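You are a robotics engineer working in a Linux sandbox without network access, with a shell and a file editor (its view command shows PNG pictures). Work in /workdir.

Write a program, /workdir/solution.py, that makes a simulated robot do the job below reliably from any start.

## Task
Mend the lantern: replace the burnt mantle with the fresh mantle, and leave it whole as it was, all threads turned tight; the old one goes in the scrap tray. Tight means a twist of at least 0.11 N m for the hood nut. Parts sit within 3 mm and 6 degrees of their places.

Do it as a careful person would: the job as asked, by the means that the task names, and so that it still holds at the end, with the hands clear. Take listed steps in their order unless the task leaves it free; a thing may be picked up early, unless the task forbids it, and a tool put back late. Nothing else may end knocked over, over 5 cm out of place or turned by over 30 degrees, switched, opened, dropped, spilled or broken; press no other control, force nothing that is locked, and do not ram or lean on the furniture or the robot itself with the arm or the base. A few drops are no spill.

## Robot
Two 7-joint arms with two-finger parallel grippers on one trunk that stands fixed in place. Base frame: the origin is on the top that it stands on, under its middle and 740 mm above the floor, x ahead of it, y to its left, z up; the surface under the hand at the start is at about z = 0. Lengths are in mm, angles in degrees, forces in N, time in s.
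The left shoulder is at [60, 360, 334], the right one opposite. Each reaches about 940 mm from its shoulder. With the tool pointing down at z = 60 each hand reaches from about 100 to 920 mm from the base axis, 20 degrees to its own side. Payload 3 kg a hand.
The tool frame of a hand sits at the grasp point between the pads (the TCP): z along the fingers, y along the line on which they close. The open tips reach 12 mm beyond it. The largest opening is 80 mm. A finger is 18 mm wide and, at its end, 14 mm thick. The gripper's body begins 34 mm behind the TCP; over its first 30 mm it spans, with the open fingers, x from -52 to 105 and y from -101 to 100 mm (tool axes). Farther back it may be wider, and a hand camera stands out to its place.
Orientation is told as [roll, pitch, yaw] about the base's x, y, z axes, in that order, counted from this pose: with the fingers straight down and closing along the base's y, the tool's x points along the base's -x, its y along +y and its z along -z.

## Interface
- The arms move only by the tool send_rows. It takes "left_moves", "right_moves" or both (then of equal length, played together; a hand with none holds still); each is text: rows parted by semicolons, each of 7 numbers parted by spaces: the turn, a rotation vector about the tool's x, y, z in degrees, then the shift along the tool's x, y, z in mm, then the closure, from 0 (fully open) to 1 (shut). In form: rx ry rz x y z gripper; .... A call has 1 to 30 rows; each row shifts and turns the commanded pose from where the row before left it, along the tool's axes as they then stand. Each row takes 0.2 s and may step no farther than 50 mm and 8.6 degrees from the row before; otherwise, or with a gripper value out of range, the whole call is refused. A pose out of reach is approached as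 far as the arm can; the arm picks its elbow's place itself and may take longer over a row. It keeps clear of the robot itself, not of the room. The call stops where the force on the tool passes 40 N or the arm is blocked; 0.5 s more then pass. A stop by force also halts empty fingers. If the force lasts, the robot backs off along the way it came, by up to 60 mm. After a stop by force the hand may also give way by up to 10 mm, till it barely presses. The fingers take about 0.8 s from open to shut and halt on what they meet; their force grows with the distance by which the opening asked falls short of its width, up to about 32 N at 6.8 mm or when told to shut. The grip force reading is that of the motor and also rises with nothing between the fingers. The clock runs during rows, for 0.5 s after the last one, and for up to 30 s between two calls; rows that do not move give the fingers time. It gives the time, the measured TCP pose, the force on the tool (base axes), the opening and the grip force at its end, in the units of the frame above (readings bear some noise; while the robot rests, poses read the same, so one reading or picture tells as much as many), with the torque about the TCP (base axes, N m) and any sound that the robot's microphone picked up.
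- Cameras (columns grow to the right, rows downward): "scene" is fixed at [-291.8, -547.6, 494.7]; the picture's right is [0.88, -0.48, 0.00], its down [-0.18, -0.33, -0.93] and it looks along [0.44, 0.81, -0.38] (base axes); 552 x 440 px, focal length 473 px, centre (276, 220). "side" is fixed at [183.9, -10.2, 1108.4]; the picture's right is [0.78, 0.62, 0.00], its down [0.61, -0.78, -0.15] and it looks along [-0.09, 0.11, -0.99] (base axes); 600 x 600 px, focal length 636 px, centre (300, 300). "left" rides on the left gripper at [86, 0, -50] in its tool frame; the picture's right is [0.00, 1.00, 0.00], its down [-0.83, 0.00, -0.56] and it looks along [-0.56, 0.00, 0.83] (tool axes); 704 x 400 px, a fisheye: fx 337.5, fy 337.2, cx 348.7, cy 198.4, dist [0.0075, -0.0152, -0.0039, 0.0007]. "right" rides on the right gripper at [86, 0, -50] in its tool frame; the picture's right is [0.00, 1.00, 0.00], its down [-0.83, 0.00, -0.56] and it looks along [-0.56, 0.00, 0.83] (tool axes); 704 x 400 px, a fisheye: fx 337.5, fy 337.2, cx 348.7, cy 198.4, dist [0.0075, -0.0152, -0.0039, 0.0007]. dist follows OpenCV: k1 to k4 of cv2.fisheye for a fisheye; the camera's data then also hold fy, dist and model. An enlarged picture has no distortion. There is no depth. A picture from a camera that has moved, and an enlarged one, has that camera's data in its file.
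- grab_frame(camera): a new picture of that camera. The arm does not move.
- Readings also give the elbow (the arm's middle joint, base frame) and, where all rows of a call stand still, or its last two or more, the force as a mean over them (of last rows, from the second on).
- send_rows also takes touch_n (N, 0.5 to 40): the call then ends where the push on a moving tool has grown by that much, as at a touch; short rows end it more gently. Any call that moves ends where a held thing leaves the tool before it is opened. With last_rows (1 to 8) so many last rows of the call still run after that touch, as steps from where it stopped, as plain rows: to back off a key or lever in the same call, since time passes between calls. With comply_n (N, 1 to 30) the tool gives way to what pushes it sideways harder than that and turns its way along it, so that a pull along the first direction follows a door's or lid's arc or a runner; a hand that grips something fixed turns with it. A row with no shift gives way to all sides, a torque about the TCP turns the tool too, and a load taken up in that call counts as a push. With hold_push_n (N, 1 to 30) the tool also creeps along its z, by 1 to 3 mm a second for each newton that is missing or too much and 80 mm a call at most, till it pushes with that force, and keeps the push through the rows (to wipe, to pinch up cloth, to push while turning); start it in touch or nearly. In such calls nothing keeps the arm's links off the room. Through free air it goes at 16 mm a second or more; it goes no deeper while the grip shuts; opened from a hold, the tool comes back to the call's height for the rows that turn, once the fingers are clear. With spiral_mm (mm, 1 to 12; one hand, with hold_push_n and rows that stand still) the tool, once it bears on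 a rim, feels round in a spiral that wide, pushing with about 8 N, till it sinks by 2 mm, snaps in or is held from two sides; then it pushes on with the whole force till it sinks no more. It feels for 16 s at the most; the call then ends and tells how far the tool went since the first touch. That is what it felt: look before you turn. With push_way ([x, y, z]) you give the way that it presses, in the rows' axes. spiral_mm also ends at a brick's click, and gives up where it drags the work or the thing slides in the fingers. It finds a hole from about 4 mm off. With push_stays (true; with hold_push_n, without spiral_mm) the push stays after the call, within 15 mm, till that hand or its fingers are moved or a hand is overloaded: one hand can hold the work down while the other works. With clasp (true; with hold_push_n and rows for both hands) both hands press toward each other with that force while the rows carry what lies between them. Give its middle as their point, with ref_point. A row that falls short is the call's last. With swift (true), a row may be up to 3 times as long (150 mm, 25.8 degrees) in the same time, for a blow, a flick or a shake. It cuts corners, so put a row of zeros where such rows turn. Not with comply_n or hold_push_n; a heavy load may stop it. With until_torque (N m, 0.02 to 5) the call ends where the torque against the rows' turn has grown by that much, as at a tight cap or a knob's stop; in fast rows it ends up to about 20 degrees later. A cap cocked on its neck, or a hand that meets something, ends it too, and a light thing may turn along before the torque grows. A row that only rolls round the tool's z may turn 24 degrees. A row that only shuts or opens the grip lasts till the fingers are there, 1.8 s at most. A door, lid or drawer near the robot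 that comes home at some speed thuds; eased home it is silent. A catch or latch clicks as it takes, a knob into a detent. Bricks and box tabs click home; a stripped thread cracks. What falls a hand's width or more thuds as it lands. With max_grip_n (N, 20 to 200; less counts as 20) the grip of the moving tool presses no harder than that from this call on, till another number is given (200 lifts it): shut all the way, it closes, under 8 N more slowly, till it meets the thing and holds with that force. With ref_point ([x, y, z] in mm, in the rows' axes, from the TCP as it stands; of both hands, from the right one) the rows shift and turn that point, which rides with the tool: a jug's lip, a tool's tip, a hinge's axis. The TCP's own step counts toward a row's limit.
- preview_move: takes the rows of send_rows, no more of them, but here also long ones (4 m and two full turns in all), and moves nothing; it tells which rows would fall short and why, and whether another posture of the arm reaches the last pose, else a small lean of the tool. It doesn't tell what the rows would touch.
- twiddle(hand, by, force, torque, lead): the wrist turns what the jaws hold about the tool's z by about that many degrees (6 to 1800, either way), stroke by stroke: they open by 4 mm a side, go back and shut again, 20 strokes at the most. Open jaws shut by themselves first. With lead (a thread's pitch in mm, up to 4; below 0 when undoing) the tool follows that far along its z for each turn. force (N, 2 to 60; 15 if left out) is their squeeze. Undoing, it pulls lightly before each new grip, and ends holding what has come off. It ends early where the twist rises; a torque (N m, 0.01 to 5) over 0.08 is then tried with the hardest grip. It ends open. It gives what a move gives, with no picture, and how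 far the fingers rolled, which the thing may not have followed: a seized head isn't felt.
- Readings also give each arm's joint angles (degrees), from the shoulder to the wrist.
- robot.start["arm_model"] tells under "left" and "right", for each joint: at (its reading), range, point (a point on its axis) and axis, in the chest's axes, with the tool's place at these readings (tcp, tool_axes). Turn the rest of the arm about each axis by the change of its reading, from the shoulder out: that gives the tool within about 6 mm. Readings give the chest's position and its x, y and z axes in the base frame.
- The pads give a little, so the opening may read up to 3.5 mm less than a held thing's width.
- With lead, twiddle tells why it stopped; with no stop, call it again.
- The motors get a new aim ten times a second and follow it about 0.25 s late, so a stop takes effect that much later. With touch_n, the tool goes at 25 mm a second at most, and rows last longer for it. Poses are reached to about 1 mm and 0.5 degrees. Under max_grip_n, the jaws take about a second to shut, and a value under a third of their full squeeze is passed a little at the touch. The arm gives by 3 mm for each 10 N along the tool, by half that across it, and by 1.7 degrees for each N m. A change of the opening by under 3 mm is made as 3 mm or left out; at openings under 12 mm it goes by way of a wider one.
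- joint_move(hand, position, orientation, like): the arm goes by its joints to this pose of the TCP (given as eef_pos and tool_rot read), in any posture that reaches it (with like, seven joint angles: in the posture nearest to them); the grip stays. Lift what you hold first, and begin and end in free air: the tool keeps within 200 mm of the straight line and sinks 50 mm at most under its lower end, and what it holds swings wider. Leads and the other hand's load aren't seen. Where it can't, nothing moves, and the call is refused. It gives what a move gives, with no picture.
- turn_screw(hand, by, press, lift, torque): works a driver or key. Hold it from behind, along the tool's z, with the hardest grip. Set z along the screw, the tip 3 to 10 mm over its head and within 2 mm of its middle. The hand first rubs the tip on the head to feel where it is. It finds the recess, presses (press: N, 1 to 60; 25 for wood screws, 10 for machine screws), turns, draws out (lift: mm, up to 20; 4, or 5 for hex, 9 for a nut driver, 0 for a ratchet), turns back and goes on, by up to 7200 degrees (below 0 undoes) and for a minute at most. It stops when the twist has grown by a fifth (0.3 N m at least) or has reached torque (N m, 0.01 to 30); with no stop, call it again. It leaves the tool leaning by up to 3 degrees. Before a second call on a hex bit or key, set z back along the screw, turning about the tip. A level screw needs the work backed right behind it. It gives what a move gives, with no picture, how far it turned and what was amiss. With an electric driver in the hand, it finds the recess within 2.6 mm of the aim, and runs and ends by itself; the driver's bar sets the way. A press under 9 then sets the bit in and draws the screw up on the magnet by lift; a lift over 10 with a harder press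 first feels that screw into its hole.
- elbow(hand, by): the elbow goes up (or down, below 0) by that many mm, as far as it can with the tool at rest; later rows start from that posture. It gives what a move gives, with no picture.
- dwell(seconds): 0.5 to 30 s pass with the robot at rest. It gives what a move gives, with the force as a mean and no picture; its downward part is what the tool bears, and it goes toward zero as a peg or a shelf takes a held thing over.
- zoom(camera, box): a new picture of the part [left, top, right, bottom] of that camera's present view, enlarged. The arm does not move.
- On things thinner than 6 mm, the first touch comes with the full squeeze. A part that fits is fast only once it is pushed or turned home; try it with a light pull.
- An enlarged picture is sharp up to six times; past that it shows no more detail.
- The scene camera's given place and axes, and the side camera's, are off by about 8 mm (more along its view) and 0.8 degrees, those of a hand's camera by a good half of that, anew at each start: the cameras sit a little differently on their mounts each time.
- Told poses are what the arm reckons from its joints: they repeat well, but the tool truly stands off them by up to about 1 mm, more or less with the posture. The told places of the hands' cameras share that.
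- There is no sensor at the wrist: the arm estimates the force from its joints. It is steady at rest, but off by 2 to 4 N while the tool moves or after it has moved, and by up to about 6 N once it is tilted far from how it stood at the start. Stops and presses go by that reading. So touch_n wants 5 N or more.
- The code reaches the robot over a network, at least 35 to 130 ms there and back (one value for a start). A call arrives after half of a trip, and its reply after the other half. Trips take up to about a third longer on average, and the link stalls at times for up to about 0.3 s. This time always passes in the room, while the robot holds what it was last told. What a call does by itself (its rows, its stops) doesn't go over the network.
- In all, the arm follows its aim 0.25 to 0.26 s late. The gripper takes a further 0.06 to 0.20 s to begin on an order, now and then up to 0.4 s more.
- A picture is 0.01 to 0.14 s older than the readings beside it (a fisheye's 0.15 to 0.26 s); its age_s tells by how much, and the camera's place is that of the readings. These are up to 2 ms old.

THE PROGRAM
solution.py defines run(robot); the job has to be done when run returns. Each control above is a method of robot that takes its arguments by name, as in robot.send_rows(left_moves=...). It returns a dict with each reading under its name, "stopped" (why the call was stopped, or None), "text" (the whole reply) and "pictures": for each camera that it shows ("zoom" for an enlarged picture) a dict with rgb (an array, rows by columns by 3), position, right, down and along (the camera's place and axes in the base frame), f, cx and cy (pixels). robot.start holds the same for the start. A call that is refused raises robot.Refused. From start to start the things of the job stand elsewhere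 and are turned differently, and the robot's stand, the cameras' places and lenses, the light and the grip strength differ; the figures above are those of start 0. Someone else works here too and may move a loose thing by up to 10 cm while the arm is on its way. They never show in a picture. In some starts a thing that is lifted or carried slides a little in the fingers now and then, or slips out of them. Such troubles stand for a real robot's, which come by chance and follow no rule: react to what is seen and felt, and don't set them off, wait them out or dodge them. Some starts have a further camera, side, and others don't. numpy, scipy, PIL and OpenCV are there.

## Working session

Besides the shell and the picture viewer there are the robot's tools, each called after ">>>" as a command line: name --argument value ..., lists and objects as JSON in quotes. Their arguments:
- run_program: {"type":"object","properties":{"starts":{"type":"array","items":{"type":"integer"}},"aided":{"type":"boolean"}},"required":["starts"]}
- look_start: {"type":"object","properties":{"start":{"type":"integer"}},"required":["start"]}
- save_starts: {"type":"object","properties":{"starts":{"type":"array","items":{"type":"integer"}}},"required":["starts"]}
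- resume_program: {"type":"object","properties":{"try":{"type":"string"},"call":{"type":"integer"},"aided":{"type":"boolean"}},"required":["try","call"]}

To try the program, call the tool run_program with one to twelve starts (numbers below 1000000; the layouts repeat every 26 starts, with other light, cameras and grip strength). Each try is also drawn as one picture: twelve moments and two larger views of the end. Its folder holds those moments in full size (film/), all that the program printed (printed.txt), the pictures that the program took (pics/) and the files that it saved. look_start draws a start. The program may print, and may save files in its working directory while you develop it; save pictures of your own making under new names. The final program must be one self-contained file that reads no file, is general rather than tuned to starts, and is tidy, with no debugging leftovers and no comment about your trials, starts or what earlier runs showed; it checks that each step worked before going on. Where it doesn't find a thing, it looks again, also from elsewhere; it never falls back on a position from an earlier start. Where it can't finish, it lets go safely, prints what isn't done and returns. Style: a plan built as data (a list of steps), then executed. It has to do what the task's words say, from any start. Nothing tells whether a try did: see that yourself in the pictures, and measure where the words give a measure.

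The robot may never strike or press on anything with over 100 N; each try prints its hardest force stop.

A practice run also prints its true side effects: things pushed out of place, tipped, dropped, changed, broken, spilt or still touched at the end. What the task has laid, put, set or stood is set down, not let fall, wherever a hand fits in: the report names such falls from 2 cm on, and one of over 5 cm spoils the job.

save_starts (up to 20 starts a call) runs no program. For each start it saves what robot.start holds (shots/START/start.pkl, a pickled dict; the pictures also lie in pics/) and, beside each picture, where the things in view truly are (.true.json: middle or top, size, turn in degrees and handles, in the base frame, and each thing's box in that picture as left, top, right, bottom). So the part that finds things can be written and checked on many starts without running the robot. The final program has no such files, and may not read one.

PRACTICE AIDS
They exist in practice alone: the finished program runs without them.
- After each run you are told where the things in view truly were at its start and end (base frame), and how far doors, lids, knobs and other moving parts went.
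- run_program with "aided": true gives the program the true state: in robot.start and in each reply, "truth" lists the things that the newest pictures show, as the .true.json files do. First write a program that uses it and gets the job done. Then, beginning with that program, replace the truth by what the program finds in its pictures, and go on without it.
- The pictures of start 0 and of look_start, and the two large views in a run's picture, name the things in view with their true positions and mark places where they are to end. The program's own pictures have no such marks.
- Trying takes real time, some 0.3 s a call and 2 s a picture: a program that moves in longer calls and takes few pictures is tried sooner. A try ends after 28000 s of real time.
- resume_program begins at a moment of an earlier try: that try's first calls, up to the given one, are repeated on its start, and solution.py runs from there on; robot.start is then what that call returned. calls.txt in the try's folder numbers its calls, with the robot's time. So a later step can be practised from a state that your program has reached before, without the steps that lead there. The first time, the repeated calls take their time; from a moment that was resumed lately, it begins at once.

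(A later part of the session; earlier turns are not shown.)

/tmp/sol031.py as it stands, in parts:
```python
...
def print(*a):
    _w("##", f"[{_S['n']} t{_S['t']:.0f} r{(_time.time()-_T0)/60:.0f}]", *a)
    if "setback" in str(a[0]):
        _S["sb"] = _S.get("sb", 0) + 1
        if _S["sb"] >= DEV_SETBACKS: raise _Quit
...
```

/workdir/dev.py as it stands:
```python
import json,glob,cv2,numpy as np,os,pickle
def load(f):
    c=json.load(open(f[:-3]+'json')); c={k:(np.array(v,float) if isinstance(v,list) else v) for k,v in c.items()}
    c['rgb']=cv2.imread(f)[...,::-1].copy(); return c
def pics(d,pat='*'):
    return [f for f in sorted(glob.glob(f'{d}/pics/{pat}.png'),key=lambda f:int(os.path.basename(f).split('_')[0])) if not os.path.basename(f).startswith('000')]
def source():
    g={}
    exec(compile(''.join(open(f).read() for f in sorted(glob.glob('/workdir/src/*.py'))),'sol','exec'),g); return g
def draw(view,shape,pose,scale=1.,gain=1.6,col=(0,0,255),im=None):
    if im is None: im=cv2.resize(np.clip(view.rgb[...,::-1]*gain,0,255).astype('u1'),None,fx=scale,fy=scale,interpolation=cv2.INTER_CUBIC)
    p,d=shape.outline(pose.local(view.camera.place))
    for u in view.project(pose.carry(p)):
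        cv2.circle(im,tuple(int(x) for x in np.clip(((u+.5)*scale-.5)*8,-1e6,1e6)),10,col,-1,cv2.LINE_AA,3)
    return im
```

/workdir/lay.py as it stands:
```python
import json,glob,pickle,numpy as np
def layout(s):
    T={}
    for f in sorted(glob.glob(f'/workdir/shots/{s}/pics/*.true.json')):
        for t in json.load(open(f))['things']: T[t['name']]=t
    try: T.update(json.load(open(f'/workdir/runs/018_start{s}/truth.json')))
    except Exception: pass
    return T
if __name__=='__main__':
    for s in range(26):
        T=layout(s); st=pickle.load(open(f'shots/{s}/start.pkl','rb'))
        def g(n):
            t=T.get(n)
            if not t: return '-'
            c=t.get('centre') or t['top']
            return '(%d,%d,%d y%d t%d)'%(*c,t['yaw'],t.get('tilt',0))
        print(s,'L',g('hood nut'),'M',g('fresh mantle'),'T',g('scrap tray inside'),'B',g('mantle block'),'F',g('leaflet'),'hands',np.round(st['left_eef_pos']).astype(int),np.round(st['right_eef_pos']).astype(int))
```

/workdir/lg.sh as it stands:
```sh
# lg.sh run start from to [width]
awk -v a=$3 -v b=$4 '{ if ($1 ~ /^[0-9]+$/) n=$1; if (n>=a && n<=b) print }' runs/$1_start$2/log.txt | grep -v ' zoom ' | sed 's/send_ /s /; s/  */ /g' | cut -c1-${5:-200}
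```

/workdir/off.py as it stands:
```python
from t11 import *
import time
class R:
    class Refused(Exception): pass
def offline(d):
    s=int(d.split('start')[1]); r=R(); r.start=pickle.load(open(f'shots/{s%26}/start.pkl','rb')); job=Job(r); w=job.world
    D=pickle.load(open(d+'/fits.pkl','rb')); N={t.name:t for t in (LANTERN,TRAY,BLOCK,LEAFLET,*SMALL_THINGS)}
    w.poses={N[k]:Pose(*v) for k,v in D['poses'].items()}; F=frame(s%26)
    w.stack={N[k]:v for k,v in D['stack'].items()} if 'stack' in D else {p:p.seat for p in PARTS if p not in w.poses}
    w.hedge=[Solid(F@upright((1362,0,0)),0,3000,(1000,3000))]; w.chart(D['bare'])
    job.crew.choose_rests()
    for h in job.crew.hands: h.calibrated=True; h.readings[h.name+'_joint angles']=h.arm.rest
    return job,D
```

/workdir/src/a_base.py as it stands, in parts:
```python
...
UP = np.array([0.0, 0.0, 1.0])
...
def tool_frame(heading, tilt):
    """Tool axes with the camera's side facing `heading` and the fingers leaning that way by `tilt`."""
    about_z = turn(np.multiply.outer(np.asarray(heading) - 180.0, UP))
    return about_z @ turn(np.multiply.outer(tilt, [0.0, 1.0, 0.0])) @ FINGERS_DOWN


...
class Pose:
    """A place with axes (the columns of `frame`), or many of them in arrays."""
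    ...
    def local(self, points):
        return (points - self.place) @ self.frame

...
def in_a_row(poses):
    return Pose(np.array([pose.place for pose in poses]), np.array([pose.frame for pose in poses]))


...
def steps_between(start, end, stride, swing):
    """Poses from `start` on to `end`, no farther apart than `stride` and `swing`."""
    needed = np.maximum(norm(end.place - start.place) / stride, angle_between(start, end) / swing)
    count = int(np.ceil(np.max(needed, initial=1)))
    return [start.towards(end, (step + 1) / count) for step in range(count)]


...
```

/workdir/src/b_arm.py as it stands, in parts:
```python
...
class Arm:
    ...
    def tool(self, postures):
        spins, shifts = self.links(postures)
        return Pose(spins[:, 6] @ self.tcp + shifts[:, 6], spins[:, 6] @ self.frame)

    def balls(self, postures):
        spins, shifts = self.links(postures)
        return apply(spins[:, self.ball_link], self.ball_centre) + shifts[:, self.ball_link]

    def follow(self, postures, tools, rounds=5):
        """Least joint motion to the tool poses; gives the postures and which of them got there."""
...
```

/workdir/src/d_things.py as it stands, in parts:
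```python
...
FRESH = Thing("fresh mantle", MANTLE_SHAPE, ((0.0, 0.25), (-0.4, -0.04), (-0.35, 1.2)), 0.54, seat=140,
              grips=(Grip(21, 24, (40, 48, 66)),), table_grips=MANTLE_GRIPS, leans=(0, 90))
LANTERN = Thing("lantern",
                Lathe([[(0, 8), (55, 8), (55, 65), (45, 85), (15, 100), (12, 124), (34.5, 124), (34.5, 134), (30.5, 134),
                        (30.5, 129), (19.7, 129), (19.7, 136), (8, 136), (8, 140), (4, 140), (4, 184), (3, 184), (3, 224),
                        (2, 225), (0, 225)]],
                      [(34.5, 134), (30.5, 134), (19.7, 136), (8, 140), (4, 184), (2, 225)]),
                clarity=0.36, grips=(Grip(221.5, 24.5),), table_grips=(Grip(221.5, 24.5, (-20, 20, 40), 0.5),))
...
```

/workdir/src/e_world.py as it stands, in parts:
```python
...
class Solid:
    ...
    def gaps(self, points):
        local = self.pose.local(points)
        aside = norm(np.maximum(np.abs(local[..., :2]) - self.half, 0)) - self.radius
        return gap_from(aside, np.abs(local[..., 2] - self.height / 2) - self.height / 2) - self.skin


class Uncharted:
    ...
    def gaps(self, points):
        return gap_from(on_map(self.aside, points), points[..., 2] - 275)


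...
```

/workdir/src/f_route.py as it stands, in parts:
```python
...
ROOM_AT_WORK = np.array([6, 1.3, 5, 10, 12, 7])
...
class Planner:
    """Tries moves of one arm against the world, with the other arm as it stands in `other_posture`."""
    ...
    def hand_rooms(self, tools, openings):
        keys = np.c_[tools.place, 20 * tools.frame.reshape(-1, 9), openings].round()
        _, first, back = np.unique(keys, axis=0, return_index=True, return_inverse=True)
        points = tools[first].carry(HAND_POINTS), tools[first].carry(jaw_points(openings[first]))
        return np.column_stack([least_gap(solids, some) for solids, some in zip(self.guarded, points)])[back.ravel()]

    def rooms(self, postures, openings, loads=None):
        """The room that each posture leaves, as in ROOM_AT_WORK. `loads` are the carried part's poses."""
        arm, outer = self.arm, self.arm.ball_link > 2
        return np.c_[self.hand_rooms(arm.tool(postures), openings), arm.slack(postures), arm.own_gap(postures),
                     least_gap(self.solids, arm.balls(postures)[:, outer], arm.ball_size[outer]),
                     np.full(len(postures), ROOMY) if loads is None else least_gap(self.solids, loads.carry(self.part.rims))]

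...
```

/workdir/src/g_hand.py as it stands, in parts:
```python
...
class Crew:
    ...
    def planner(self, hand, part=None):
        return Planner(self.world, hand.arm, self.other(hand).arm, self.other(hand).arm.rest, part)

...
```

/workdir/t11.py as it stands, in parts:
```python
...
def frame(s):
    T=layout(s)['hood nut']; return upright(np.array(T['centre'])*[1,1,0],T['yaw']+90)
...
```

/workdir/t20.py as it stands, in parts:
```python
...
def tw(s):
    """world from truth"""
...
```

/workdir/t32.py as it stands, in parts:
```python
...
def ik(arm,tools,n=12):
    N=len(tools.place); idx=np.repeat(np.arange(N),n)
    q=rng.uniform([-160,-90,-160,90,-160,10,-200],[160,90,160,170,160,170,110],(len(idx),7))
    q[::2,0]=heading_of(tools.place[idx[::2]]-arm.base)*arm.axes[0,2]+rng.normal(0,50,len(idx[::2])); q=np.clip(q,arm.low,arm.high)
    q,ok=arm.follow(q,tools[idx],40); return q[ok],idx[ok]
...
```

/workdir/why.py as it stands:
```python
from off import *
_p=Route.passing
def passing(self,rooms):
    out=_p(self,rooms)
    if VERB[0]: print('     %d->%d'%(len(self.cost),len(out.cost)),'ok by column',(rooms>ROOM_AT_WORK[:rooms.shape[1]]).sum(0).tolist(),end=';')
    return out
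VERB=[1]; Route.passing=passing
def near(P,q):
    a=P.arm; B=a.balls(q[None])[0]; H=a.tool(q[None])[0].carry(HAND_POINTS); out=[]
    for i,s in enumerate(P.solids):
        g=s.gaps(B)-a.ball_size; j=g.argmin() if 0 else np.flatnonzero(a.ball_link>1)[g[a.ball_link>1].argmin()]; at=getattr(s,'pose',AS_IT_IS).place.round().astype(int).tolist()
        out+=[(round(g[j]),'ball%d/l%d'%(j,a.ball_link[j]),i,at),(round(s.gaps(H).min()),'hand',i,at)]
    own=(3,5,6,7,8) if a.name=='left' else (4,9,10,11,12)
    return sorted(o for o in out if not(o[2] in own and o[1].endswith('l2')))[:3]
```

```bash
cd /workdir && ls runs/036_start4/film runs/036_start12/film; cat t20.py t11.py t30.py | head -70; grep -n '' runs/036_start4/calls.txt | sed -n 289,294p | cut -c1-300
```

```text
runs/036_start12/film:
00_0s.png
01_47s.png
02_71s.png
03_108s.png
04_150s.png
05_190s.png
06_261s.png
07_324s.png
08_446s.png
09_646s.png
10_728s.png
11_869s.png

runs/036_start4/film:
00_0s.png
01_27s.png
02_68s.png
03_95s.png
04_124s.png
05_157s.png
06_229s.png
07_284s.png
08_351s.png
09_434s.png
10_566s.png
11_681s.png
from why import *
import sys
VERB[0]=0
def tw(s):
    """world from truth"""
    T=layout(s); r=R(); r.start=pickle.load(open(f'shots/{s}/start.pkl','rb')); job=Job(r); w=job.world; F=frame(s)
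    w.poses[LANTERN]=upright(F.place); t=T['scrap tray inside']; w.poses[TRAY]=upright(np.array(t.get('top') or t['centre'])*[1,1,0],t['yaw'])
    b=T.get('mantle block'); w.poses[BLOCK]=upright(np.array(b['centre'])*[1,1,0],b['yaw']) if b else F@upright((-10,200,0))
    m=T['fresh mantle']; c=np.array(m['centre'],float)
    w.poses[FRESH]=upright(c-19*UP) if m.get('tilt',0)<45 else upright(c*[1,1,0],m['yaw']+90)@FRESH.leaning(90)
    f=T.get('leaflet'); lf=upright(np.array(f['centre'])*[1,1,0],f['yaw']+90) if f else F@upright((300,300,0))
    w.poses[LEAFLET]=lf@upright((-101,0,0)); w.hedge=[Solid(F@upright((1362,0,0)),0,3000,(1000,3000))]
    loc=F.local(MAP_CELLS); bare=(loc[...,0]<520)&(loc[...,0]>-290)&(np.abs(loc[...,1])<630)&(w.footprint_gaps(MAP_CELLS)>10)
    w.chart(bare); w.uncharted.aside[:]=999; job.crew.choose_rests()
    for h in job.crew.hands: h.calibrated=True; h.readings[h.name+'_joint angles']=h.arm.rest
    return job
def best(of): return ' '.join('%s%.1f'%(n[0],min(r.cost for h,r in of if h.name==n)) for n in('left','right') if any(h.name==n for h,r in of)) or '--'
if __name__=='__main__':
  for s in map(int,sys.argv[1:]):
    job=tw(s); w=job.world; t=time.time(); nut=in_a_row([w.pose_of(NUT)])
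    o=[best(job.crew.offers(lambda p:p.twists(p.grasps(nut,NUT.tilts)),NUT))]
    w.stack={BURNT:140}; o.append(best(job.offers(BURNT,*job.tray_places(BURNT)))); w.stack={}
    o.append(best(job.offers(FRESH,*job.seats(FRESH))))
    if o[-1]=='--': o.append(best(job.offers(FRESH,*job.spots(FRESH,w.poses[FRESH]))))
    print(s,[int(h.arm.tall[0]-h.arm.rest[0]+.5) for h in job.crew.hands],'twist|scrap|fresh|relay',' | '.join(o),'%.0fs'%(time.time()-t),flush=True)
from dev import *
from lay import layout
globals().update(source())
np.set_printoptions(suppress=True,linewidth=200)
def frame(s):
    T=layout(s)['hood nut']; return upright(np.array(T['centre'])*[1,1,0],T['yaw']+90)
if __name__=='__main__':
  for s,n,q in ((12,'right',(6,-29,-1,132,-1,72,1)),(12,'right',(8,-26,-2,130,4,75,-1)),(19,'left',(74,-50,-30,160,-31,75,-50)),(19,'left',(83,-50,-36,164,-36,77,-52))):
    st=pickle.load(open(f'shots/{s}/start.pkl','rb')); a=Arm(st,n); B=frame(s).local(a.balls(np.array([q],float))[0])
    print(s,n,[ (int(l),*b.round().astype(int).tolist()) for l,b in zip(a.ball_link,B) if l>2])
  for s in range(26):
    st=pickle.load(open(f'shots/{s}/start.pkl','rb')); out=[]
    for n in('left','right'):
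        a=Arm(st,n); B=frame(s).local(a.balls(np.array([st[n+'_joint angles']],float))[0]); i=np.argmax(B[:,0]+a.ball_size); out.append((B[i].round().astype(int).tolist(),int(B[i,0]+a.ball_size[i]),'base',frame(s).local(a.base).round()[:2].tolist()))
    print(s,out)
from why import *
job,D=offline('runs/031_start10'); w=job.world; w.uncharted.aside=D['aside']; job.crew.choose_rests()
L,Rr=job.crew.hands
print(L.arm.rest,Rr.arm.rest, L.arm.low, L.arm.high)
q=np.array([70,9,8,113,-5,72,-11.]); P=Planner(w,L.arm,Rr.arm,np.array([-116,-12,-4,48,-0,150,2.]))
for t in np.linspace(0,1,15):
    p=q+(L.arm.rest-q)*t; print(p.round(), P.rooms(p[None],np.array([70]))[0].round(), near(P,p)[:1])
print(P.way(q,L.arm.rest))
m=np.r_[q[0],L.arm.rest[1:]]
for a,b in ((q,m),(m,L.arm.rest)):
  for t in np.linspace(0,1,9):
    p=a+(b-a)*t; print(p.round(), P.rooms(p[None],np.array([70]))[0].round(), near(P,p)[:1])
t=time.time(); print(np.round(P.way(q,L.arm.rest)),time.time()-t)
t=time.time(); print(np.round(P.way(q,np.array([15,3,6,94,-4,94,-8.]))),time.time()-t)
289:289 441.3 s send_rows
290:290 442.4 s send_rows
291:291 445.4 s send_rows
292:292 448.6 s send_rows
293:293 449.5 s joint_move
294:294 450.5 s joint_move
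```

View /workdir/runs/036_start4/film.png

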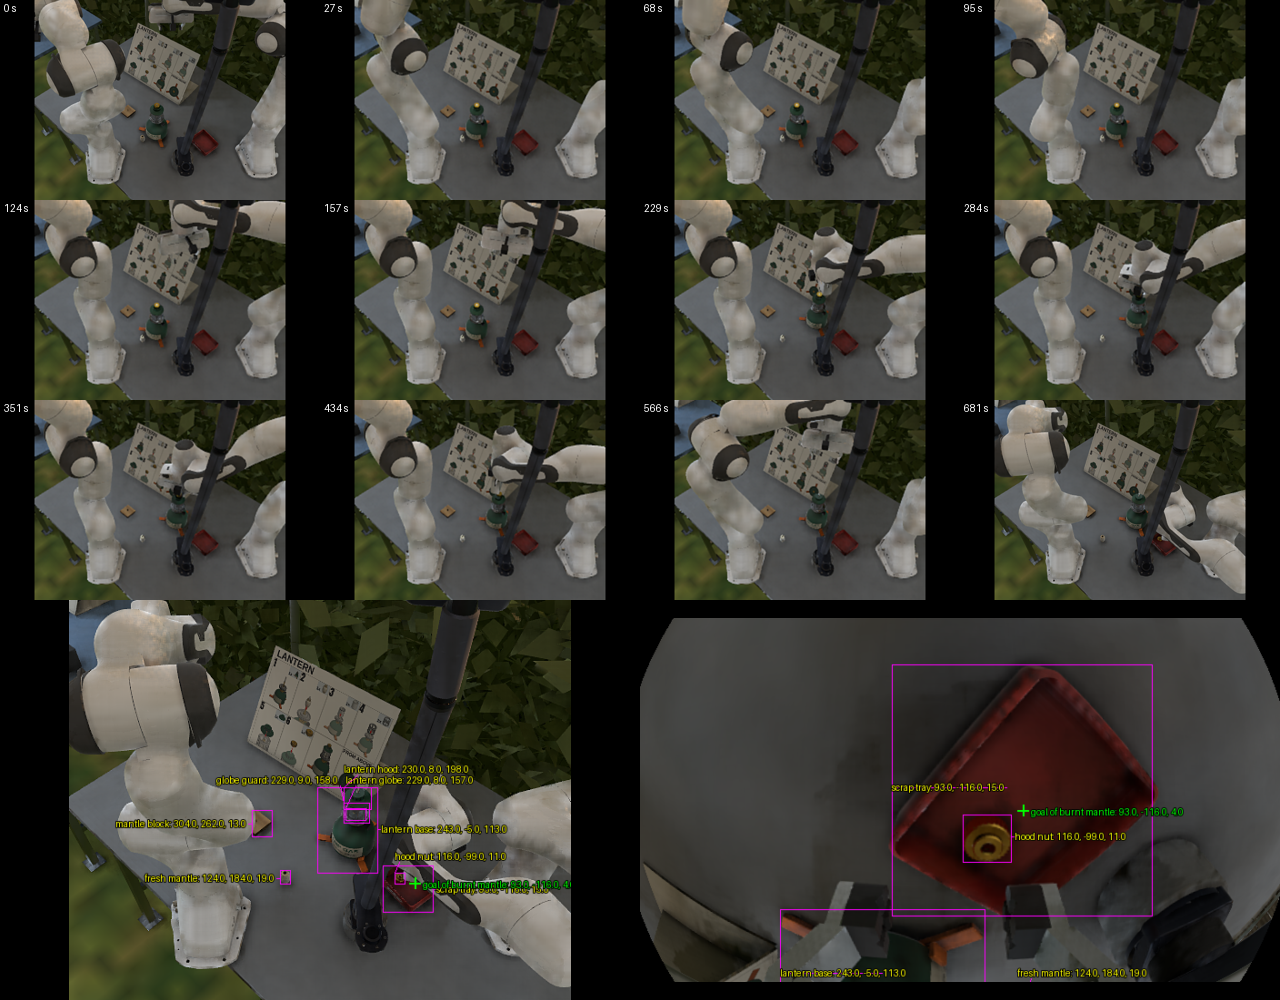

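```bash
cd /workdir && grep -E 'hedge|camera error' runs/036_start4/log.txt; cat > t35.py <<'E'
from why import *
job,D=offline('runs/036_start4'); w=job.world; w.uncharted.aside=D['aside']
L,Rr=job.crew.hands; F=frame(4)
q=np.array([[12,-35,51,146,30,62,-28.]]); a=Rr.arm
P=Planner(w,a,L.arm,L.arm.rest)
for tgt in (Pose(np.array([228,10,256.]),tool_frame(250,0)),Pose(np.array([321,113,192.]),tool_frame(238,0)),Pose(np.array([322,113,176.]),tool_frame(238,0))):
    for t in steps_between(a.tool(q),in_a_row([tgt]),10,5): q,_=a.follow(q,t)
    B=a.balls(q)[0]; print(q.round(),near(P,q[0]))
    print('  hedge frame',[(int(l),int(b[0]+s)) for l,b,s in zip(a.ball_link,F.local(B),a.ball_size) if l<4])
    print('  pole',[(int(l),int(g)) for l,g in zip(a.ball_link,w.pole[2].gaps(B)-a.ball_size) if l<5])
    print('  ',B[5:10].round().tolist())
print(F.frame[:,0])
E
OMP_NUM_THREADS=1 python3 t35.py; sed -n '/^468 /,/^479 /p' runs/036_start4/log.txt | grep -v zoom | cut -c1-200; grep -n 'right s.* w[4-8][0-9]' runs/036_start4/log.txt | awk -F: '$1>480' | head -3 | cut -c1-200
```

```text
## hedge [('362', '-45')]
## camera error left (-0.6,0.6,-7.7) (0.04,0.03,0.07) lantern (169.8,114.0,0.0)
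## camera error right (3.0,8.0,9.2) (0.06,0.03,0.00) lantern (168.6,114.3,0.0)
[[ 11. -31.  55. 149.  31.  54. -28.]] [(48, 'ball13/l4', 2, [0, 0, 100]), (75, 'ball5/l2', 13, [1133, -850, 0]), (76, 'hand', 18, [228, 10, 0])]
  hedge frame [(1, 376), (1, 318), (1, 261), (1, 358), (1, 312), (2, 286), (2, 263), (2, 240), (3, 235), (3, 148)]
  pole [(1, 354), (1, 285), (1, 215), (1, 320), (1, 265), (2, 287), (2, 292), (2, 299), (3, 256), (3, 213), (4, 146), (4, 122), (4, 105), (4, 48), (4, 52), (4, 67), (4, 135), (4, 84)]
   [[4.0, -370.0, 429.0], [-36.0, -378.0, 496.0], [-76.0, -385.0, 564.0], [-33.0, -338.0, 650.0], [-112.0, -294.0, 608.0]]
[[-57. -21. 117. 127.  27.  46. -16.]] [(25, 'hand', 18, [228, 10, 0]), (29, 'hand', 32, [228, 10, 187]), (43, 'hand', 31, [228, 10, 187])]
  hedge frame [(1, 303), (1, 318), (1, 333), (1, 335), (1, 347), (2, 279), (2, 251), (2, 223), (3, 230), (3, 140)]
  pole [(1, 313), (1, 285), (1, 268), (1, 326), (1, 308), (2, 250), (2, 225), (2, 200), (3, 179), (3, 99), (4, 99), (4, 108), (4, 123), (4, 113), (4, 139), (4, 166), (4, 219), (4, 189)]
   [[38.0, -326.0, 437.0], [23.0, -302.0, 511.0], [7.0, -278.0, 584.0], [82.0, -216.0, 631.0], [-1.0, -172.0, 598.0]]
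[[-60. -23. 120. 127.  29.  44. -17.]] [(15, 'hand', 32, [228, 10, 187]), (23, 'hand', 18, [228, 10, 0]), (27, 'hand', 31, [228, 10, 187])]
  hedge frame [(1, 301), (1, 318), (1, 336), (1, 336), (1, 350), (2, 276), (2, 246), (2, 215), (3, 221), (3, 132)]
  pole [(1, 310), (1, 285), (1, 271), (1, 328), (1, 312), (2, 246), (2, 218), (2, 190), (3, 169), (3, 88), (4, 90), (4, 101), (4, 119), (4, 113), (4, 139), (4, 167), (4, 217), (4, 189)]
   [[38.0, -322.0, 435.0], [22.0, -295.0, 508.0], [6.0, -268.0, 581.0], [81.0, -205.0, 625.0], [-3.0, -162.0, 591.0]]
[ 0.70710678 -0.70710678  0.        ]
## [468 t616 r29]   setback: the hood nut was not found
469 right send_ t629 r30 {'touch_n': 6} (127.5,-130.5,713.3) h254 t6 F (0.6,-0.3,0.5) M (-0.10,0.00,0.09) w23.8 q  
470 right send_ t636 r30 {'touch_n': 6} (127.5,-130.9,623.1) h254 t6 F (0.0,0.2,0.0) M (0.12,0.02,0.12) w23.8 q  
471 right send_ t642 r30 {'touch_n': 6} (127.3,-130.9,532.3) h254 t6 F (-0.3,0.4,0.9) M (0.11,-0.02,-0.08) w23.8 q  
472 right send_ t649 r30 {'touch_n': 6} (127.4,-131.6,442.7) h254 t6 F (0.8,-0.7,2.3) M (0.19,0.11,-0.11) w23.8 q  
473 right send_ t656 r30 {'touch_n': 6} (127.9,-131.7,352.5) h254 t6 F (-0.4,-0.5,0.7) M (-0.20,0.18,-0.03) w23.8 q  
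474 right send_ t662 r30 {'touch_n': 6} (126.8,-132.2,261.8) h254 t6 F (-0.1,-0.3,0.0) M (0.04,-0.04,-0.06) w23.8 q  
475 right send_ t669 r30 {'touch_n': 6} (126.7,-132.6,170.8) h254 t6 F (-0.2,-1.2,2.1) M (0.29,-0.14,0.08) w23.8 q  
476 right send_ t675 r30 {'touch_n': 6} (126.9,-133.8,80.8) h254 t6 F (0.5,-0.3,1.5) M (0.16,0.07,0.07) w23.8 q  
477 right send_ t678 r23 {'touch_n': 6} (126.8,-133.6,46.2) h254 t6 F (0.9,0.1,2.3) M (0.07,0.00,-0.03) w23.8 q  stopped in row 13 (right hand): the force on the tool changed by as much as was asked; 
478 right send_ t680 r1  (126.9,-133.6,46.1) h254 t6 F (1.2,-0.1,1.8) M (0.07,0.01,-0.03) w35.8 q  
479 right send_ t681 r5  (127.9,-129.0,90.5) h254 t6 F (0.5,-1.8,0.3) M (0.15,0.07,0.01) w35.8 q  
```

```bash
cd /workdir && ./lg.sh 036 0 100 133 210; ./lg.sh 036 9 100 125 170 | grep -v fit; tail -3 runs/036_start9/log.txt | cut -c1-420
```

```text
100 right joint t208 r1 (202.2,146.9,230.4) h214 t28 F (-0.8,-1.1,1.1) M (0.31,-0.07,-0.17) w40.1 q (65,4,3,131,38,48,4) 
101 right joint t210 r1 (108.7,188.6,70.6) h145 t42 F (-1.2,-0.4,3.4) M (0.01,-0.16,-0.15) w40.1 q (63,28,16,127,77,32,42) 
102 right preview_move every row is in reach
 route right of 1 cost 4.75 src (70,215,-2) goal (110,150,0) open 80 h145 t42 lift 30.0
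103 right s t212 r1 (108.6,188.7,70.6) h145 t42 F (-1.4,-0.3,3.5) M (0.01,-0.18,-0.19) w79.9 q 
 fit 104 fresh mantle foot (82.6,239.3,-2.4) ax (0.00,0.00,1.00) yaw5 moved (-0.5,0.3,-0.8) score 0.63 ERR (0.6,0.3,-2.4) tilt0
105 right joint t224 r1 (112.3,191.5,76.1) h145 t49 F (-2.3,0.0,1.9) M (-0.02,-0.23,-0.15) w79.9 q (75,28,1,126,86,44,35) 
106 right preview_move right hand would fall short: row 1, 2, 3 (row 1: the arm would meet the robot's body; short by 19.0 mm and 0.0 degrees; another posture of the arm reaches the last pose)
107 right joint t256 r1 (195.2,144.7,246.8) h187 t35 F (-2.1,0.8,0.3) M (0.05,0.04,-0.18) w79.9 q (63,4,2,130,44,56,25) 
108 right joint t258 r1 (308.9,7.4,380.1) h220 t0 F (-0.6,-0.7,-0.1) M (0.16,0.01,0.07) w79.9 q (50,-20,5,133,2,67,14) 
109 right joint t259 r1 (309.4,7.1,290.8) h220 t0 F (0.9,-0.8,2.2) M (0.18,0.20,0.06) w79.9 q (49,-15,6,142,2,54,14) 
110 right preview_move every row is in reach
 route right of 12 cost 0.38 src (309,7,0) goal (289,-28,0) open 40 h220 t0 lift 0.0
111 right s t260 r1 (309.3,7.0,290.7) h220 t0 F (0.9,-0.9,1.9) M (0.18,0.19,0.05) w40.1 q 
 fit 112 lantern foot (308.7,7.3,-0.5) ax (0.00,0.00,1.00) yaw0 moved (-0.1,0.2,-0.5) score 0.31 
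113 right s t262 r1 (308.1,7.8,290.5) h220 t0 F (0.8,-0.5,2.3) M (0.18,0.19,0.05) w40.1 q 
114 right s t265 r14 {'touch_n': 8} (309.1,6.7,226.0) h220 t0 F (0.0,-1.3,1.4) M (0.21,0.10,0.18) w40.1 q 
115 right s t266 r1 {'max_grip_n': 200} (308.8,7.1,226.1) h220 t0 F (-0.8,0.2,1.4) M (0.18,0.15,0.11) w23.8 q 
116 right s t267 r1 (308.8,6.1,226.2) h220 t0 F (0.0,-1.6,-6.6) M (0.28,0.17,-0.05) w23.8 q 
117 right s t269 r7 (290.3,-24.8,237.1) h220 t1 F (2.6,5.1,10.4) M (0.30,0.18,-0.03) w23.8 q 
118 right s t270 r3 (290.4,-25.4,233.2) h220 t1 F (3.7,8.9,25.9) M (0.33,0.14,0.13) w23.8 q 
119 right s t272 r1 (290.8,-25.6,232.4) h220 t1 F (0.1,0.3,2.8) M (0.07,0.06,0.11) w40.8 q 
120 right s t274 r5 (287.0,-28.4,278.7) h220 t1 F (-1.1,0.2,1.0) M (0.06,-0.18,-0.07) w40.8 q 
 fit 121 lantern foot (275.1,-37.5,-0.1) ax (0.00,0.00,1.00) yaw0 moved (0.7,-0.1,-0.1) score 0.13 
## [121 t274 r16] setback: the lantern is not where it was expected
122 right joint t276 r1 (290.5,-25.8,440.1) h220 t20 F (-1.1,-0.6,0.0) M (0.19,-0.11,-0.01) w40.8 q (50,-15,3,117,5,98,12) 
 route right of 12 cost 0.09 src (290,-25,440) goal (290,-25,440) open 80 h220 t20 lift 0.0
123 right grab_frame 
 fit 124 lantern foot (292.8,-26.6,0.1) ax (0.00,0.00,1.00) yaw0 moved (0.4,-1.2,0.1) score 0.12 
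 fit 125 lantern foot (317.5,-2.1,0.2) ax (0.00,0.00,1.00) yaw-1 moved (0.4,0.6,0.4) score 0.36 
126 right joint t299 r1 (208.4,155.6,224.5) h192 t35 F (-2.2,-0.7,3.0) M (0.20,-0.38,0.02) w40.8 q (40,12,26,123,34,60,28) 
127 right joint t301 r1 (112.9,191.2,75.6) h145 t49 F (-2.2,-1.6,2.1) M (0.25,-0.01,-0.22) w40.8 q (29,40,48,129,63,22,44) 
128 right preview_move every row is in reach
 route right of 1 cost 5.09 src (70,221,-2) goal (80,120,0) open 80 h145 t49 lift 30.0
129 right s t302 r1 (113.0,191.2,75.5) h145 t49 F (-2.0,-1.2,2.3) M (0.23,-0.01,-0.19) w79.6 q 
 fit 130 fresh mantle foot (82.2,239.5,-2.7) ax (0.00,0.00,1.00) yaw5 moved (-0.5,0.2,-0.3) score 0.64 ERR (0.2,0.5,-2.7) tilt0
131 right s t304 r1 (112.0,191.7,75.4) h145 t49 F (-1.8,-1.6,2.1) M (0.18,-0.16,-0.20) w79.6 q 
132 right s t306 r13 {'touch_n': 8} (83.8,211.5,45.9) h145 t49 F (-2.4,-0.7,2.0) M (0.18,-0.19,-0.21) w79.6 q 
## [132 t306 r17] setback: the right arm stopped: out of reach
133 right s t308 r5 (111.6,191.4,75.4) h145 t49 F (-1.4,0.6,0.9) M (0.00,-0.06,-0.12) w79.6 q 
100 right s t186 r14 {'touch_n': 8} (160.9,-197.2,224.4) h240 t40 F (3.9,-0.9,-1.9) M (0.01,0.27,-0.09) w39.9 q 
101 right s t187 r1 {'max_grip_n': 200} (161.2,-197.3,224.5) h240 t40 F (5.8,-1.8,-1.6) M (0.04,0.22,-0.05) w24.3 q 
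102 right s t188 r1 (160.6,-198.1,226.3) h240 t40 F (4.5,-0.5,-10.7) M (0.04,0.27,-0.21) w24.3 q 
103 right s t193 r21 (256.9,-115.2,228.9) h240 t40 F (3.6,-1.0,-9.4) M (0.11,0.14,-0.13) w24.3 q 
104 right s t194 r1 (256.2,-116.1,224.8) h240 t40 F (2.8,0.0,-9.4) M (0.04,0.29,0.04) w24.3 q 
105 right s t195 r1 (256.1,-116.2,224.9) h240 t40 F (3.1,-0.5,-2.0) M (-0.04,0.40,-0.02) w40.3 q 
106 right s t196 r6 (277.6,-80.6,274.1) h240 t40 F (2.7,-0.4,-2.7) M (0.06,0.15,-0.31) w40.3 q 
## [107 t196 r7] unscrew the nut
108 right joint t202 r1 (475.8,-364.5,471.2) h184 t29 F (2.5,-0.8,0.0) M (-0.04,0.45,0.20) w40.3 q (7,-6,-6,103,-3,112,-2) 
109 right joint t204 r1 (281.0,-659.3,665.1) h128 t17 F (1.1,-0.1,-0.5) M (0.47,0.08,-0.16) w40.3 q (-51,-9,-2,76,-2,131,-1) 
110 right joint t206 r1 (-8.1,-589.8,803.8) h74 t6 F (1.3,-1.1,0.2) M (0.13,0.08,-0.14) w40.3 q (-101,-12,-4,48,-1,150,1) 
111 left joint t208 r1 (238.7,697.0,719.5) h220 t5 F (-1.1,-4.0,-0.8) M (0.39,-0.09,-0.30) w80.2 q (-61,-10,-1,68,-0,126,-22) 
112 left joint t211 r1 (516.4,513.8,593.3) h153 t3 F (-1.6,-2.0,-2.2) M (0.28,-0.20,-0.30) w80.2 q (-19,-8,1,88,-0,103,-45) 
113 left joint t214 r1 (538.8,139.7,445.2) h86 t2 F (0.6,-1.8,-0.6) M (0.17,0.01,-0.03) w80.2 q (19,-6,6,108,0,79,-69) 
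114 left joint t216 r1 (254.5,-117.3,296.5) h20 t0 F (-0.7,-1.5,-1.3) M (0.23,-0.09,-0.17) w80.2 q (54,-3,14,128,1,56,-93) 
115 left preview_move every row is in reach
 route left of 12 cost 0.35 src (255,-117,215) goal (255,-117,215) open 40 h20 t0 lift 0.0
116 left s t217 r1 (254.5,-117.2,296.2) h20 t0 F (0.0,-1.8,-0.7) M (0.25,0.02,-0.19) w39.9 q 
117 left s t218 r1 (254.5,-117.2,290.4) h20 t0 F (-0.7,-3.3,-0.8) M (0.41,-0.18,-0.29) w39.9 q 
118 left s t219 r1 (254.4,-117.2,290.4) h20 t0 F (0.1,-1.9,-1.5) M (0.25,-0.07,-0.30) w39.9 q 
121 left s t221 r3 (254.9,-117.0,290.4) h321 t0 F (-0.3,-3.7,-1.0) M (0.25,-0.10,-0.28) w39.9 q 
122 left s t223 r6 (255.5,-116.7,226.4) h322 t0 F (-1.9,-2.8,-1.2) M (0.18,-0.20,-0.18) w39.9 q 
123 left s t224 r1 {'max_grip_n': 200} (255.1,-117.4,226.2) h322 t0 F (-2.2,-4.7,0.2) M (0.30,-0.13,-0.25) w23.9 q 
124 left s t226 r5 {'hold_push_n': 11} (255.4,-117.3,225.0) h79 t0 F (-4.4,4.1,12.9) M (0.09,-0.13,-0.19) w23.9 q 
125 left s t228 r1 (255.4,-117.2,224.9) h79 t0 F (-1.5,-0.9,-1.1) M (-0.01,-0.20,-0.19) w40.7 q 
## [717 t1068 r36]   setback: the lantern is not back in its place
## [717 t1068 r36]   setback: the lantern is not back in its place
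## world {'lantern': '(258.7,-113.8,0.0)', 'scrap tray': '(135.9,4.1,-0.5)', 'mantle block': '(167.2,-395.3,-1.6)', 'burnt mantle': '(136.0,25.7,1.8)'} {'fresh mantle': 140.0, 'globe': 129.0, 'guard': 129.0, 'hood': 187.0, 'hood nut': np.float64(209.0)} cpu 137
```

View /workdir/runs/036_start0/film.png

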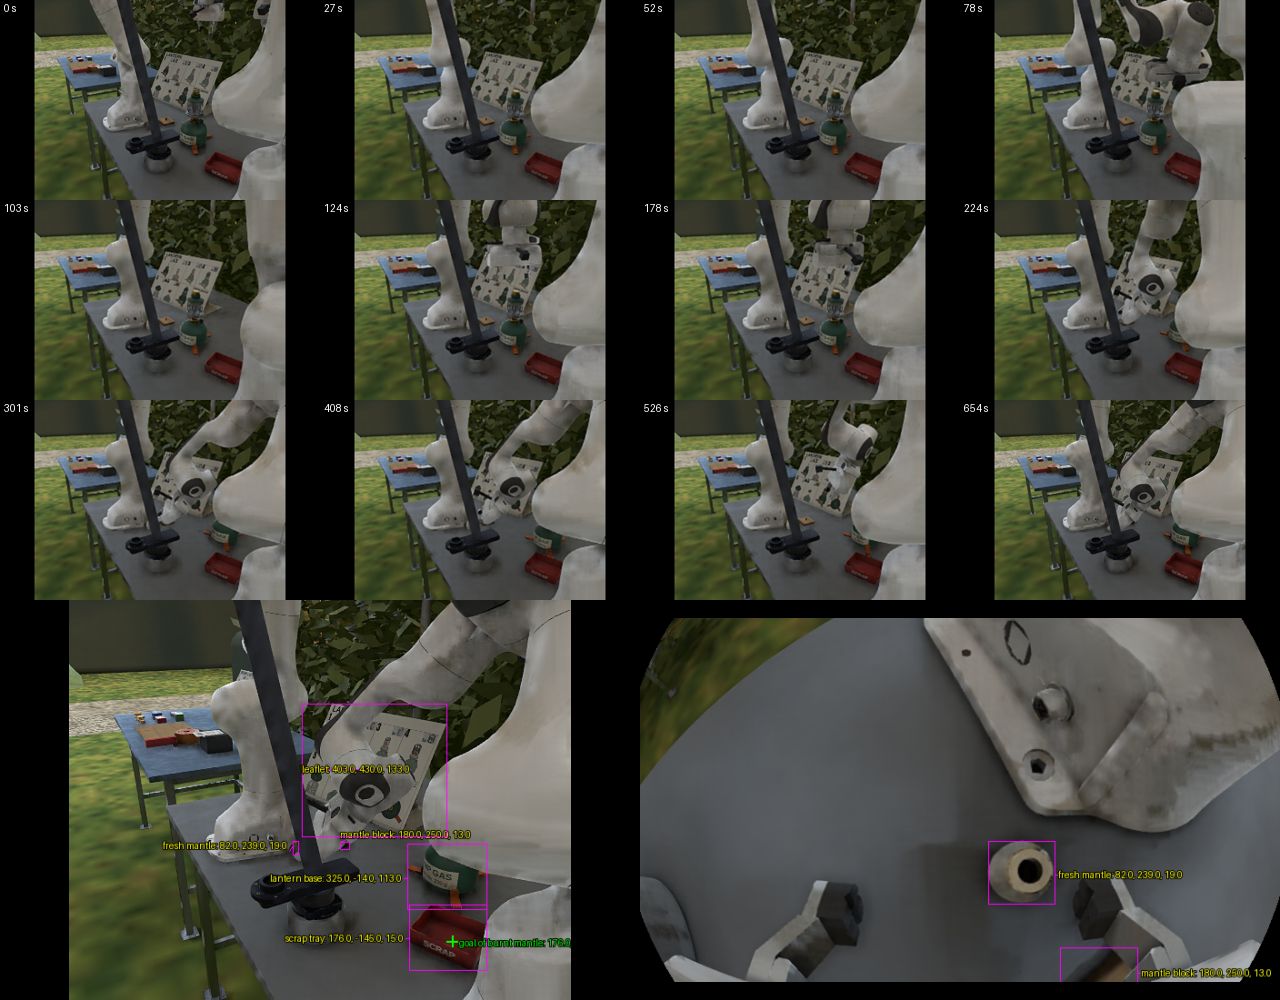

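```bash
cd /workdir && cat t32.py; ./lg.sh 036 0 84 101 180 | grep -v fit
```

```text
from t20 import *
rng=np.random.default_rng(0)
def ik(arm,tools,n=12):
    N=len(tools.place); idx=np.repeat(np.arange(N),n)
    q=rng.uniform([-160,-90,-160,90,-160,10,-200],[160,90,160,170,160,170,110],(len(idx),7))
    q[::2,0]=heading_of(tools.place[idx[::2]]-arm.base)*arm.axes[0,2]+rng.normal(0,50,len(idx[::2])); q=np.clip(q,arm.low,arm.high)
    q,ok=arm.follow(q,tools[idx],40); return q[ok],idx[ok]
def search(job,N=60000):
    w=job.world; src=w.poses[FRESH]; mid=src.place+src.axis*19
    h=rng.uniform(0,360,N); t=rng.uniform(-50,70,N); side=rng.uniform(-1,1,N)*SIDE; up=rng.uniform(-2,14,N) if src.axis[2]>.5 else rng.uniform(0,8,N)
    fr=tool_frame(h,t)@turn(side[:,None]*[1,0,0]); tools=Pose(mid+up[:,None]*UP-4*fr[...,2],fr); op=np.full(N,31.)
    if src.axis[2]<.5:
        c=np.abs(fr[...,1]@src.axis); op=31*np.sqrt(1-c*c)+45*c*(c>.2); op=np.minimum(op,52)
    for hand in job.crew.hands:
        P=job.crew.planner(hand,FRESH); r=P.hand_rooms(tools,op); s=(r/ROOM_AT_WORK[:2]).min(1); good=np.flatnonzero(s>0.8)
        if not len(good): i=s.argmax(); print('  ',hand.name,'no hand room',r[i].round(1),'h%.0f t%.0f s%.0f up%.0f'%(h[i],t[i],side[i],up[i])); continue
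        good=rng.permutation(good)[:700]; q,idx=ik(hand.arm,tools[good]); idx=good[idx]
        if not len(q): print('  ',hand.name,'no ik'); continue
        R=P.rooms(q,op[idx]); sc=np.minimum((R/ROOM_AT_WORK).min(1),5)
        print('  ',hand.name,'handok',(s>1).sum(),'ik',len(q),'ok',(sc>1).sum())
        for i in np.argsort(-sc)[:2]: j=idx[i]; print('       %.2f'%sc[i],R[i,:5].round(),'h%.0f t%.0f s%.0f up%.0f'%(h[j],t[j],side[j],up[j]),q[i].round(),near(P,q[i])[0][:3])
if __name__=='__main__':
    SIDE=float(sys.argv[1])
    for s in map(int,sys.argv[2:]):
        job=tw(s); print(s,'fresh',job.world.poses[FRESH].place.round(),'lantern',job.world.poses[LANTERN].place.round()); search(job)
84 right joint t146 r1 (329.4,-221.0,440.2) h180 t22 F (-0.9,1.3,2.3) M (-0.07,-0.12,0.17) w79.9 q (24,-33,-2,132,8,101,22) 
 route right of 12 cost 0.09 src (330,-220,440) goal (330,-220,440) open 80 h180 t22 lift 0.0
85 right grab_frame 
## [85 t146 r5] clear the way for the fresh mantle
86 right joint t178 r1 (191.3,49.6,290.4) h270 t0 F (0.1,0.4,1.8) M (0.08,0.00,0.09) w79.9 q (70,-17,2,144,1,54,-19) 
87 right preview_move every row is in reach
 route right of 12 cost 0.37 src (191,49,0) goal (309,6,0) open 40 h270 t0 lift 0.0
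88 right s t179 r1 (191.0,49.5,290.5) h270 t0 F (0.3,0.4,1.7) M (0.10,0.00,0.06) w40.1 q 
90 right s t180 r1 (191.4,48.3,290.1) h270 t0 F (0.0,0.9,1.3) M (-0.07,0.00,0.08) w40.1 q 
91 right s t184 r13 {'touch_n': 8} (190.1,47.9,225.3) h270 t0 F (-0.7,1.0,2.1) M (0.01,-0.05,0.03) w40.1 q 
92 right s t185 r1 {'max_grip_n': 200} (190.4,48.1,225.6) h270 t0 F (0.6,0.9,2.0) M (-0.03,-0.05,0.11) w24.1 q 
93 right s t186 r1 (190.7,48.9,226.4) h270 t0 F (-0.9,1.2,-6.8) M (0.11,-0.13,0.12) w24.1 q 
94 right s t190 r21 (308.8,5.9,232.5) h270 t0 F (1.0,-1.1,-7.4) M (0.06,0.15,0.04) w24.1 q 
95 right s t192 r2 (308.0,6.6,225.7) h270 t0 F (0.0,-1.7,-4.5) M (0.13,-0.02,0.16) w24.1 q 
96 right s t192 r1 (308.0,6.5,224.5) h270 t0 F (-0.5,-1.4,1.8) M (0.20,0.00,0.18) w40.1 q 
97 right s t194 r6 (308.2,5.7,291.1) h270 t0 F (0.8,-0.9,-0.7) M (0.18,0.07,-0.06) w40.1 q 
99 right joint t207 r1 (308.3,5.6,361.7) h270 t0 F (1.2,-0.6,1.8) M (0.20,0.09,-0.13) w40.1 q (60,-20,-4,135,-1,64,-33) 
100 right joint t208 r1 (202.2,146.9,230.4) h214 t28 F (-0.8,-1.1,1.1) M (0.31,-0.07,-0.17) w40.1 q (65,4,3,131,38,48,4) 
101 right joint t210 r1 (108.7,188.6,70.6) h145 t42 F (-1.2,-0.4,3.4) M (0.01,-0.16,-0.15) w40.1 q (63,28,16,127,77,32,42) 
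```

```bash
cd /workdir && cat > t36.py <<'E'
from t32 import *
job=tw(0); w=job.world; print(w.poses[FRESH].place,w.poses[LANTERN].place,[h.arm.rest for h in job.crew.hands])
for hand in job.crew.hands:
  P=job.crew.planner(hand,FRESH)
  for h,t in ((270,-14),(270,-21),(270,-28),(285,-21),(285,-28),(300,-28),(90,56),(105,56),(105,63)):
    fr=tool_frame(h,t); tool=in_a_row([Pose(w.poses[FRESH].place+27*UP-4*fr[:,2],fr)])
    q,_=ik(hand.arm,tool,200)
    print(hand.name,h,t,P.hand_rooms(tool,np.array([31.]))[0].round(),end=' ')
    if not len(q): print('noik'); continue
    R=P.rooms(q,np.full(len(q),31.)); i=(R/ROOM_AT_WORK)[:,2:].min(1).argmax(); print(R[i,2:5].round(),q[i].round(),near(P,q[i])[:2])
E
OMP_NUM_THREADS=1 python3 t36.py; grep -l 'is mended' runs/*/log.txt runs/*/printed.txt | sed 's/runs.//; s/\/.*//' | sort -u | tr '\n' ' '
```

```text
[ 82. 239.   0.] [190.  50.   0.] [array([-121.42505774,  -12.        ,    0.        ,   48.        ,    0.        ,  150.        ,    0.        ]), array([-121.41089767,  -12.        ,    0.        ,   48.        ,    0.        ,  150.        ,    0.        ])]
left 270 -14 [-14.   3.] [10. 81. 29.] [ 73.  21.  22. 164. 146. -12.  40.] [(11, 'hand', 6, [18, 360, 0]), (16, 'hand', 7, [35, 360, 0])]
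left 270 -21 [-7.  3.] [10. 89. 10.] [ 56.  30.  39. 162. 132. -23.  53.] [(10, 'ball17/l4', 1, [-18, 0, 0]), (11, 'ball17/l4', 2, [0, 0, 100])]
left 270 -28 [0. 3.] [  6. 112. -10.] [ 68.  33.  23. 153. 152. -27.  28.] [(-10, 'ball17/l4', 1, [-18, 0, 0]), (0, 'ball17/l4', 16, [190, 50, 0])]
left 285 -21 [-6.  8.] [ 5. 75. 18.] [-145.  -36. -127.  164.  121.  -28.   74.] [(18, 'ball17/l4', 1, [-18, 0, 0]), (19, 'hand', 6, [18, 360, 0])]
left 285 -28 [2. 8.] [  0. 116. -36.] [  88.   32.  -14.  152. -164.  -26.  -17.] [(-36, 'ball16/l4', 28, [190, 50, 129]), (-34, 'ball16/l4', 29, [190, 50, 187])]
left 300 -28 [-4. 10.] [  0. 112. -28.] [ -99.  -32.  164.  153. -155.  -26.  -20.] [(-28, 'ball16/l4', 28, [190, 50, 129]), (-27, 'ball16/l4', 29, [190, 50, 187])]
left 90 56 [3. 5.] [  0.  98. -17.] [164.  46. -55. 160.  45.  70. -40.] [(-17, 'ball20/l5', 1, [-18, 0, 0]), (1, 'ball17/l4', 2, [0, 0, 100])]
left 105 56 [ 6. 10.] [  0.  91. -26.] [-123.  -20. -164.  163.   -6.   54.    7.] [(-26, 'ball19/l5', 16, [190, 50, 0]), (-25, 'ball20/l5', 28, [190, 50, 129])]
left 105 63 [-2. 11.] [  0. 102. -39.] [-123.  -25. -164.  158.   -7.   61.    8.] [(-39, 'ball20/l5', 16, [190, 50, 0]), (-31, 'ball20/l5', 17, [190, 50, 0])]
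right 270 -14 [-14.   3.] [ 12. 156.  30.] [-21. -87. 106. 117. 106.  66. -52.] [(11, 'hand', 6, [18, 360, 0]), (16, 'hand', 7, [35, 360, 0])]
right 270 -21 [-7.  3.] [  6. 155.  29.] [158.  80. -69. 119. 111.  54. -59.] [(18, 'hand', 6, [18, 360, 0]), (23, 'hand', 7, [35, 360, 0])]
right 270 -28 [0. 3.] [ 21. 154.  31.] [-21. -78. 113. 121. 120.  49. -66.] [(14, 'hand', 14, [190, 50, 0]), (25, 'hand', 6, [18, 360, 0])]
right 285 -21 [-6.  8.] [ 32. 151.  27.] [ 80.  37.  11. 125.  32.  -1. -49.] [(19, 'hand', 6, [18, 360, 0]), (22, 'hand', 14, [190, 50, 0])]
right 285 -28 [2. 8.] [ 19. 154.  41.] [ 63.  44.  33. 121.  62. -14. -86.] [(8, 'hand', 14, [190, 50, 0]), (26, 'hand', 15, [190, 50, 0])]
right 300 -28 [-4. 10.] [ 27. 150.  34.] [ 57.  42.  32. 126.  29.  -6. -72.] [(8, 'hand', 14, [190, 50, 0]), (21, 'hand', 6, [18, 360, 0])]
right 90 56 [3. 5.] noik
right 105 56 [ 6. 10.] [  0. 147. -26.] [-19. -84. 116. 129. 164.  65.  77.] [(-26, 'ball19/l5', 16, [190, 50, 0]), (-25, 'ball20/l5', 28, [190, 50, 129])]
right 105 63 [-2. 11.] [  7. 149. -39.] [114.  41. -28. 127. 157.  54.  25.] [(-39, 'ball10/l4', 2, [0, 0, 100]), (-39, 'ball20/l5', 16, [190, 50, 0])]
019_start0 019_start18 019_start2 024_start30 024_start31 024_start34 024_start38 024_start40 024_start43 024_start44 024_start45 025_start18 025_start19 031_start1 031_start14 031_start15 031_start20 031_start5 031_start6 034_start1000 034_start11 034_start17 036_start16 036_start18 036_start19 036_start2 036_start23 036_start7 
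```

```bash
cd /workdir && grep -E '^##' runs/019_start0/log.txt | cut -c1-120 | head -30; grep -A14 -E '^## .*(fresh|clear)' runs/019_start0/log.txt | grep -v zoom | cut -c1-170 | head -40
```

```text
## [0 t0] find the lantern
## [10 t21] calibrate the left camera
## camera error left (4.4,-0.4,-2.4) (0.03,0.01,-0.07) lantern (189.5,49.1,0.0)
## [26 t45] calibrate the right camera
## [29 t51]   setback: neither arm finds a clear way
## camera error right (-3.6,1.7,-3.6) (-0.00,0.07,0.21) lantern (190.8,48.9,0.0)
## [64 t93] find the other things
## [75 t103] the lantern is mended
## world {'lantern': '(191.5,48.0,0.3)', 'scrap tray': '(180.3,-147.0,1.2)', 'mantle block': '(181.4,247.9,-3.1)', 'leaf
## [29 t51]   setback: neither arm finds a clear way
30 right joint t56 r1  (230.0,-0.1,509.2) h195 t30 F (-0.9,1.1,1.7) M (0.05,-0.01,0.12) w79.9 q (60,-14,-5,108,19,109,43) 
31 right joint t57 r1  (230.1,0.2,439.5) h195 t30 F (-1.9,0.0,0.8) M (0.15,0.02,0.04) w79.9 q (64,-15,-9,118,17,99,41) 
   route right of 12 cost 0.09 src (230,0,440) goal (230,0,440) open 80 h195 t30 lift 0.0
32 right grab_frame 
   fit 33 lantern foot (189.1,50.4,-0.8) ax (0.00,0.00,1.00) yaw0 moved (-0.4,1.3,-0.8) score 0.33 
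   fit 33 scrap tray foot (167.5,-216.1,-0.0) ax (0.00,0.00,1.00) yaw-1 moved (2.5,-1.1,-0.0) score 0.02 
   fit 33 scrap tray foot (143.3,-195.3,0.1) ax (0.00,0.00,1.00) yaw151 moved (-1.7,-0.3,0.1) score 0.08 
   fit 33 scrap tray foot (168.3,-173.1,-0.0) ax (0.00,0.00,1.00) yaw39 moved (3.3,1.9,-0.0) score 0.09 
   fit 33 scrap tray foot (162.7,-126.8,-0.0) ax (0.00,0.00,1.00) yaw4 moved (-2.3,-1.8,-0.0) score 0.18 
   fit 33 scrap tray foot (164.9,-148.6,-0.3) ax (0.00,0.00,1.00) yaw116 moved (-0.1,1.4,-0.3) score 0.32 
   fit 33 scrap tray foot (165.1,-148.6,-0.2) ax (0.00,0.00,1.00) yaw116 moved (0.1,1.4,-0.2) score 0.32 
   fit 33 scrap tray foot (155.5,115.7,0.3) ax (0.00,0.00,1.00) yaw0 moved (5.5,0.7,0.3) score 0.05 
   fit 33 scrap tray foot (155.5,115.7,0.2) ax (0.00,0.00,1.00) yaw0 moved (5.5,0.7,0.2) score 0.05 
--
## world {'lantern': '(191.5,48.0,0.3)', 'scrap tray': '(180.3,-147.0,1.2)', 'mantle block': '(181.4,247.9,-3.1)', 'leaflet': '(310.5,410.9,-0.3)', 'fresh mantle': '(83.7
```

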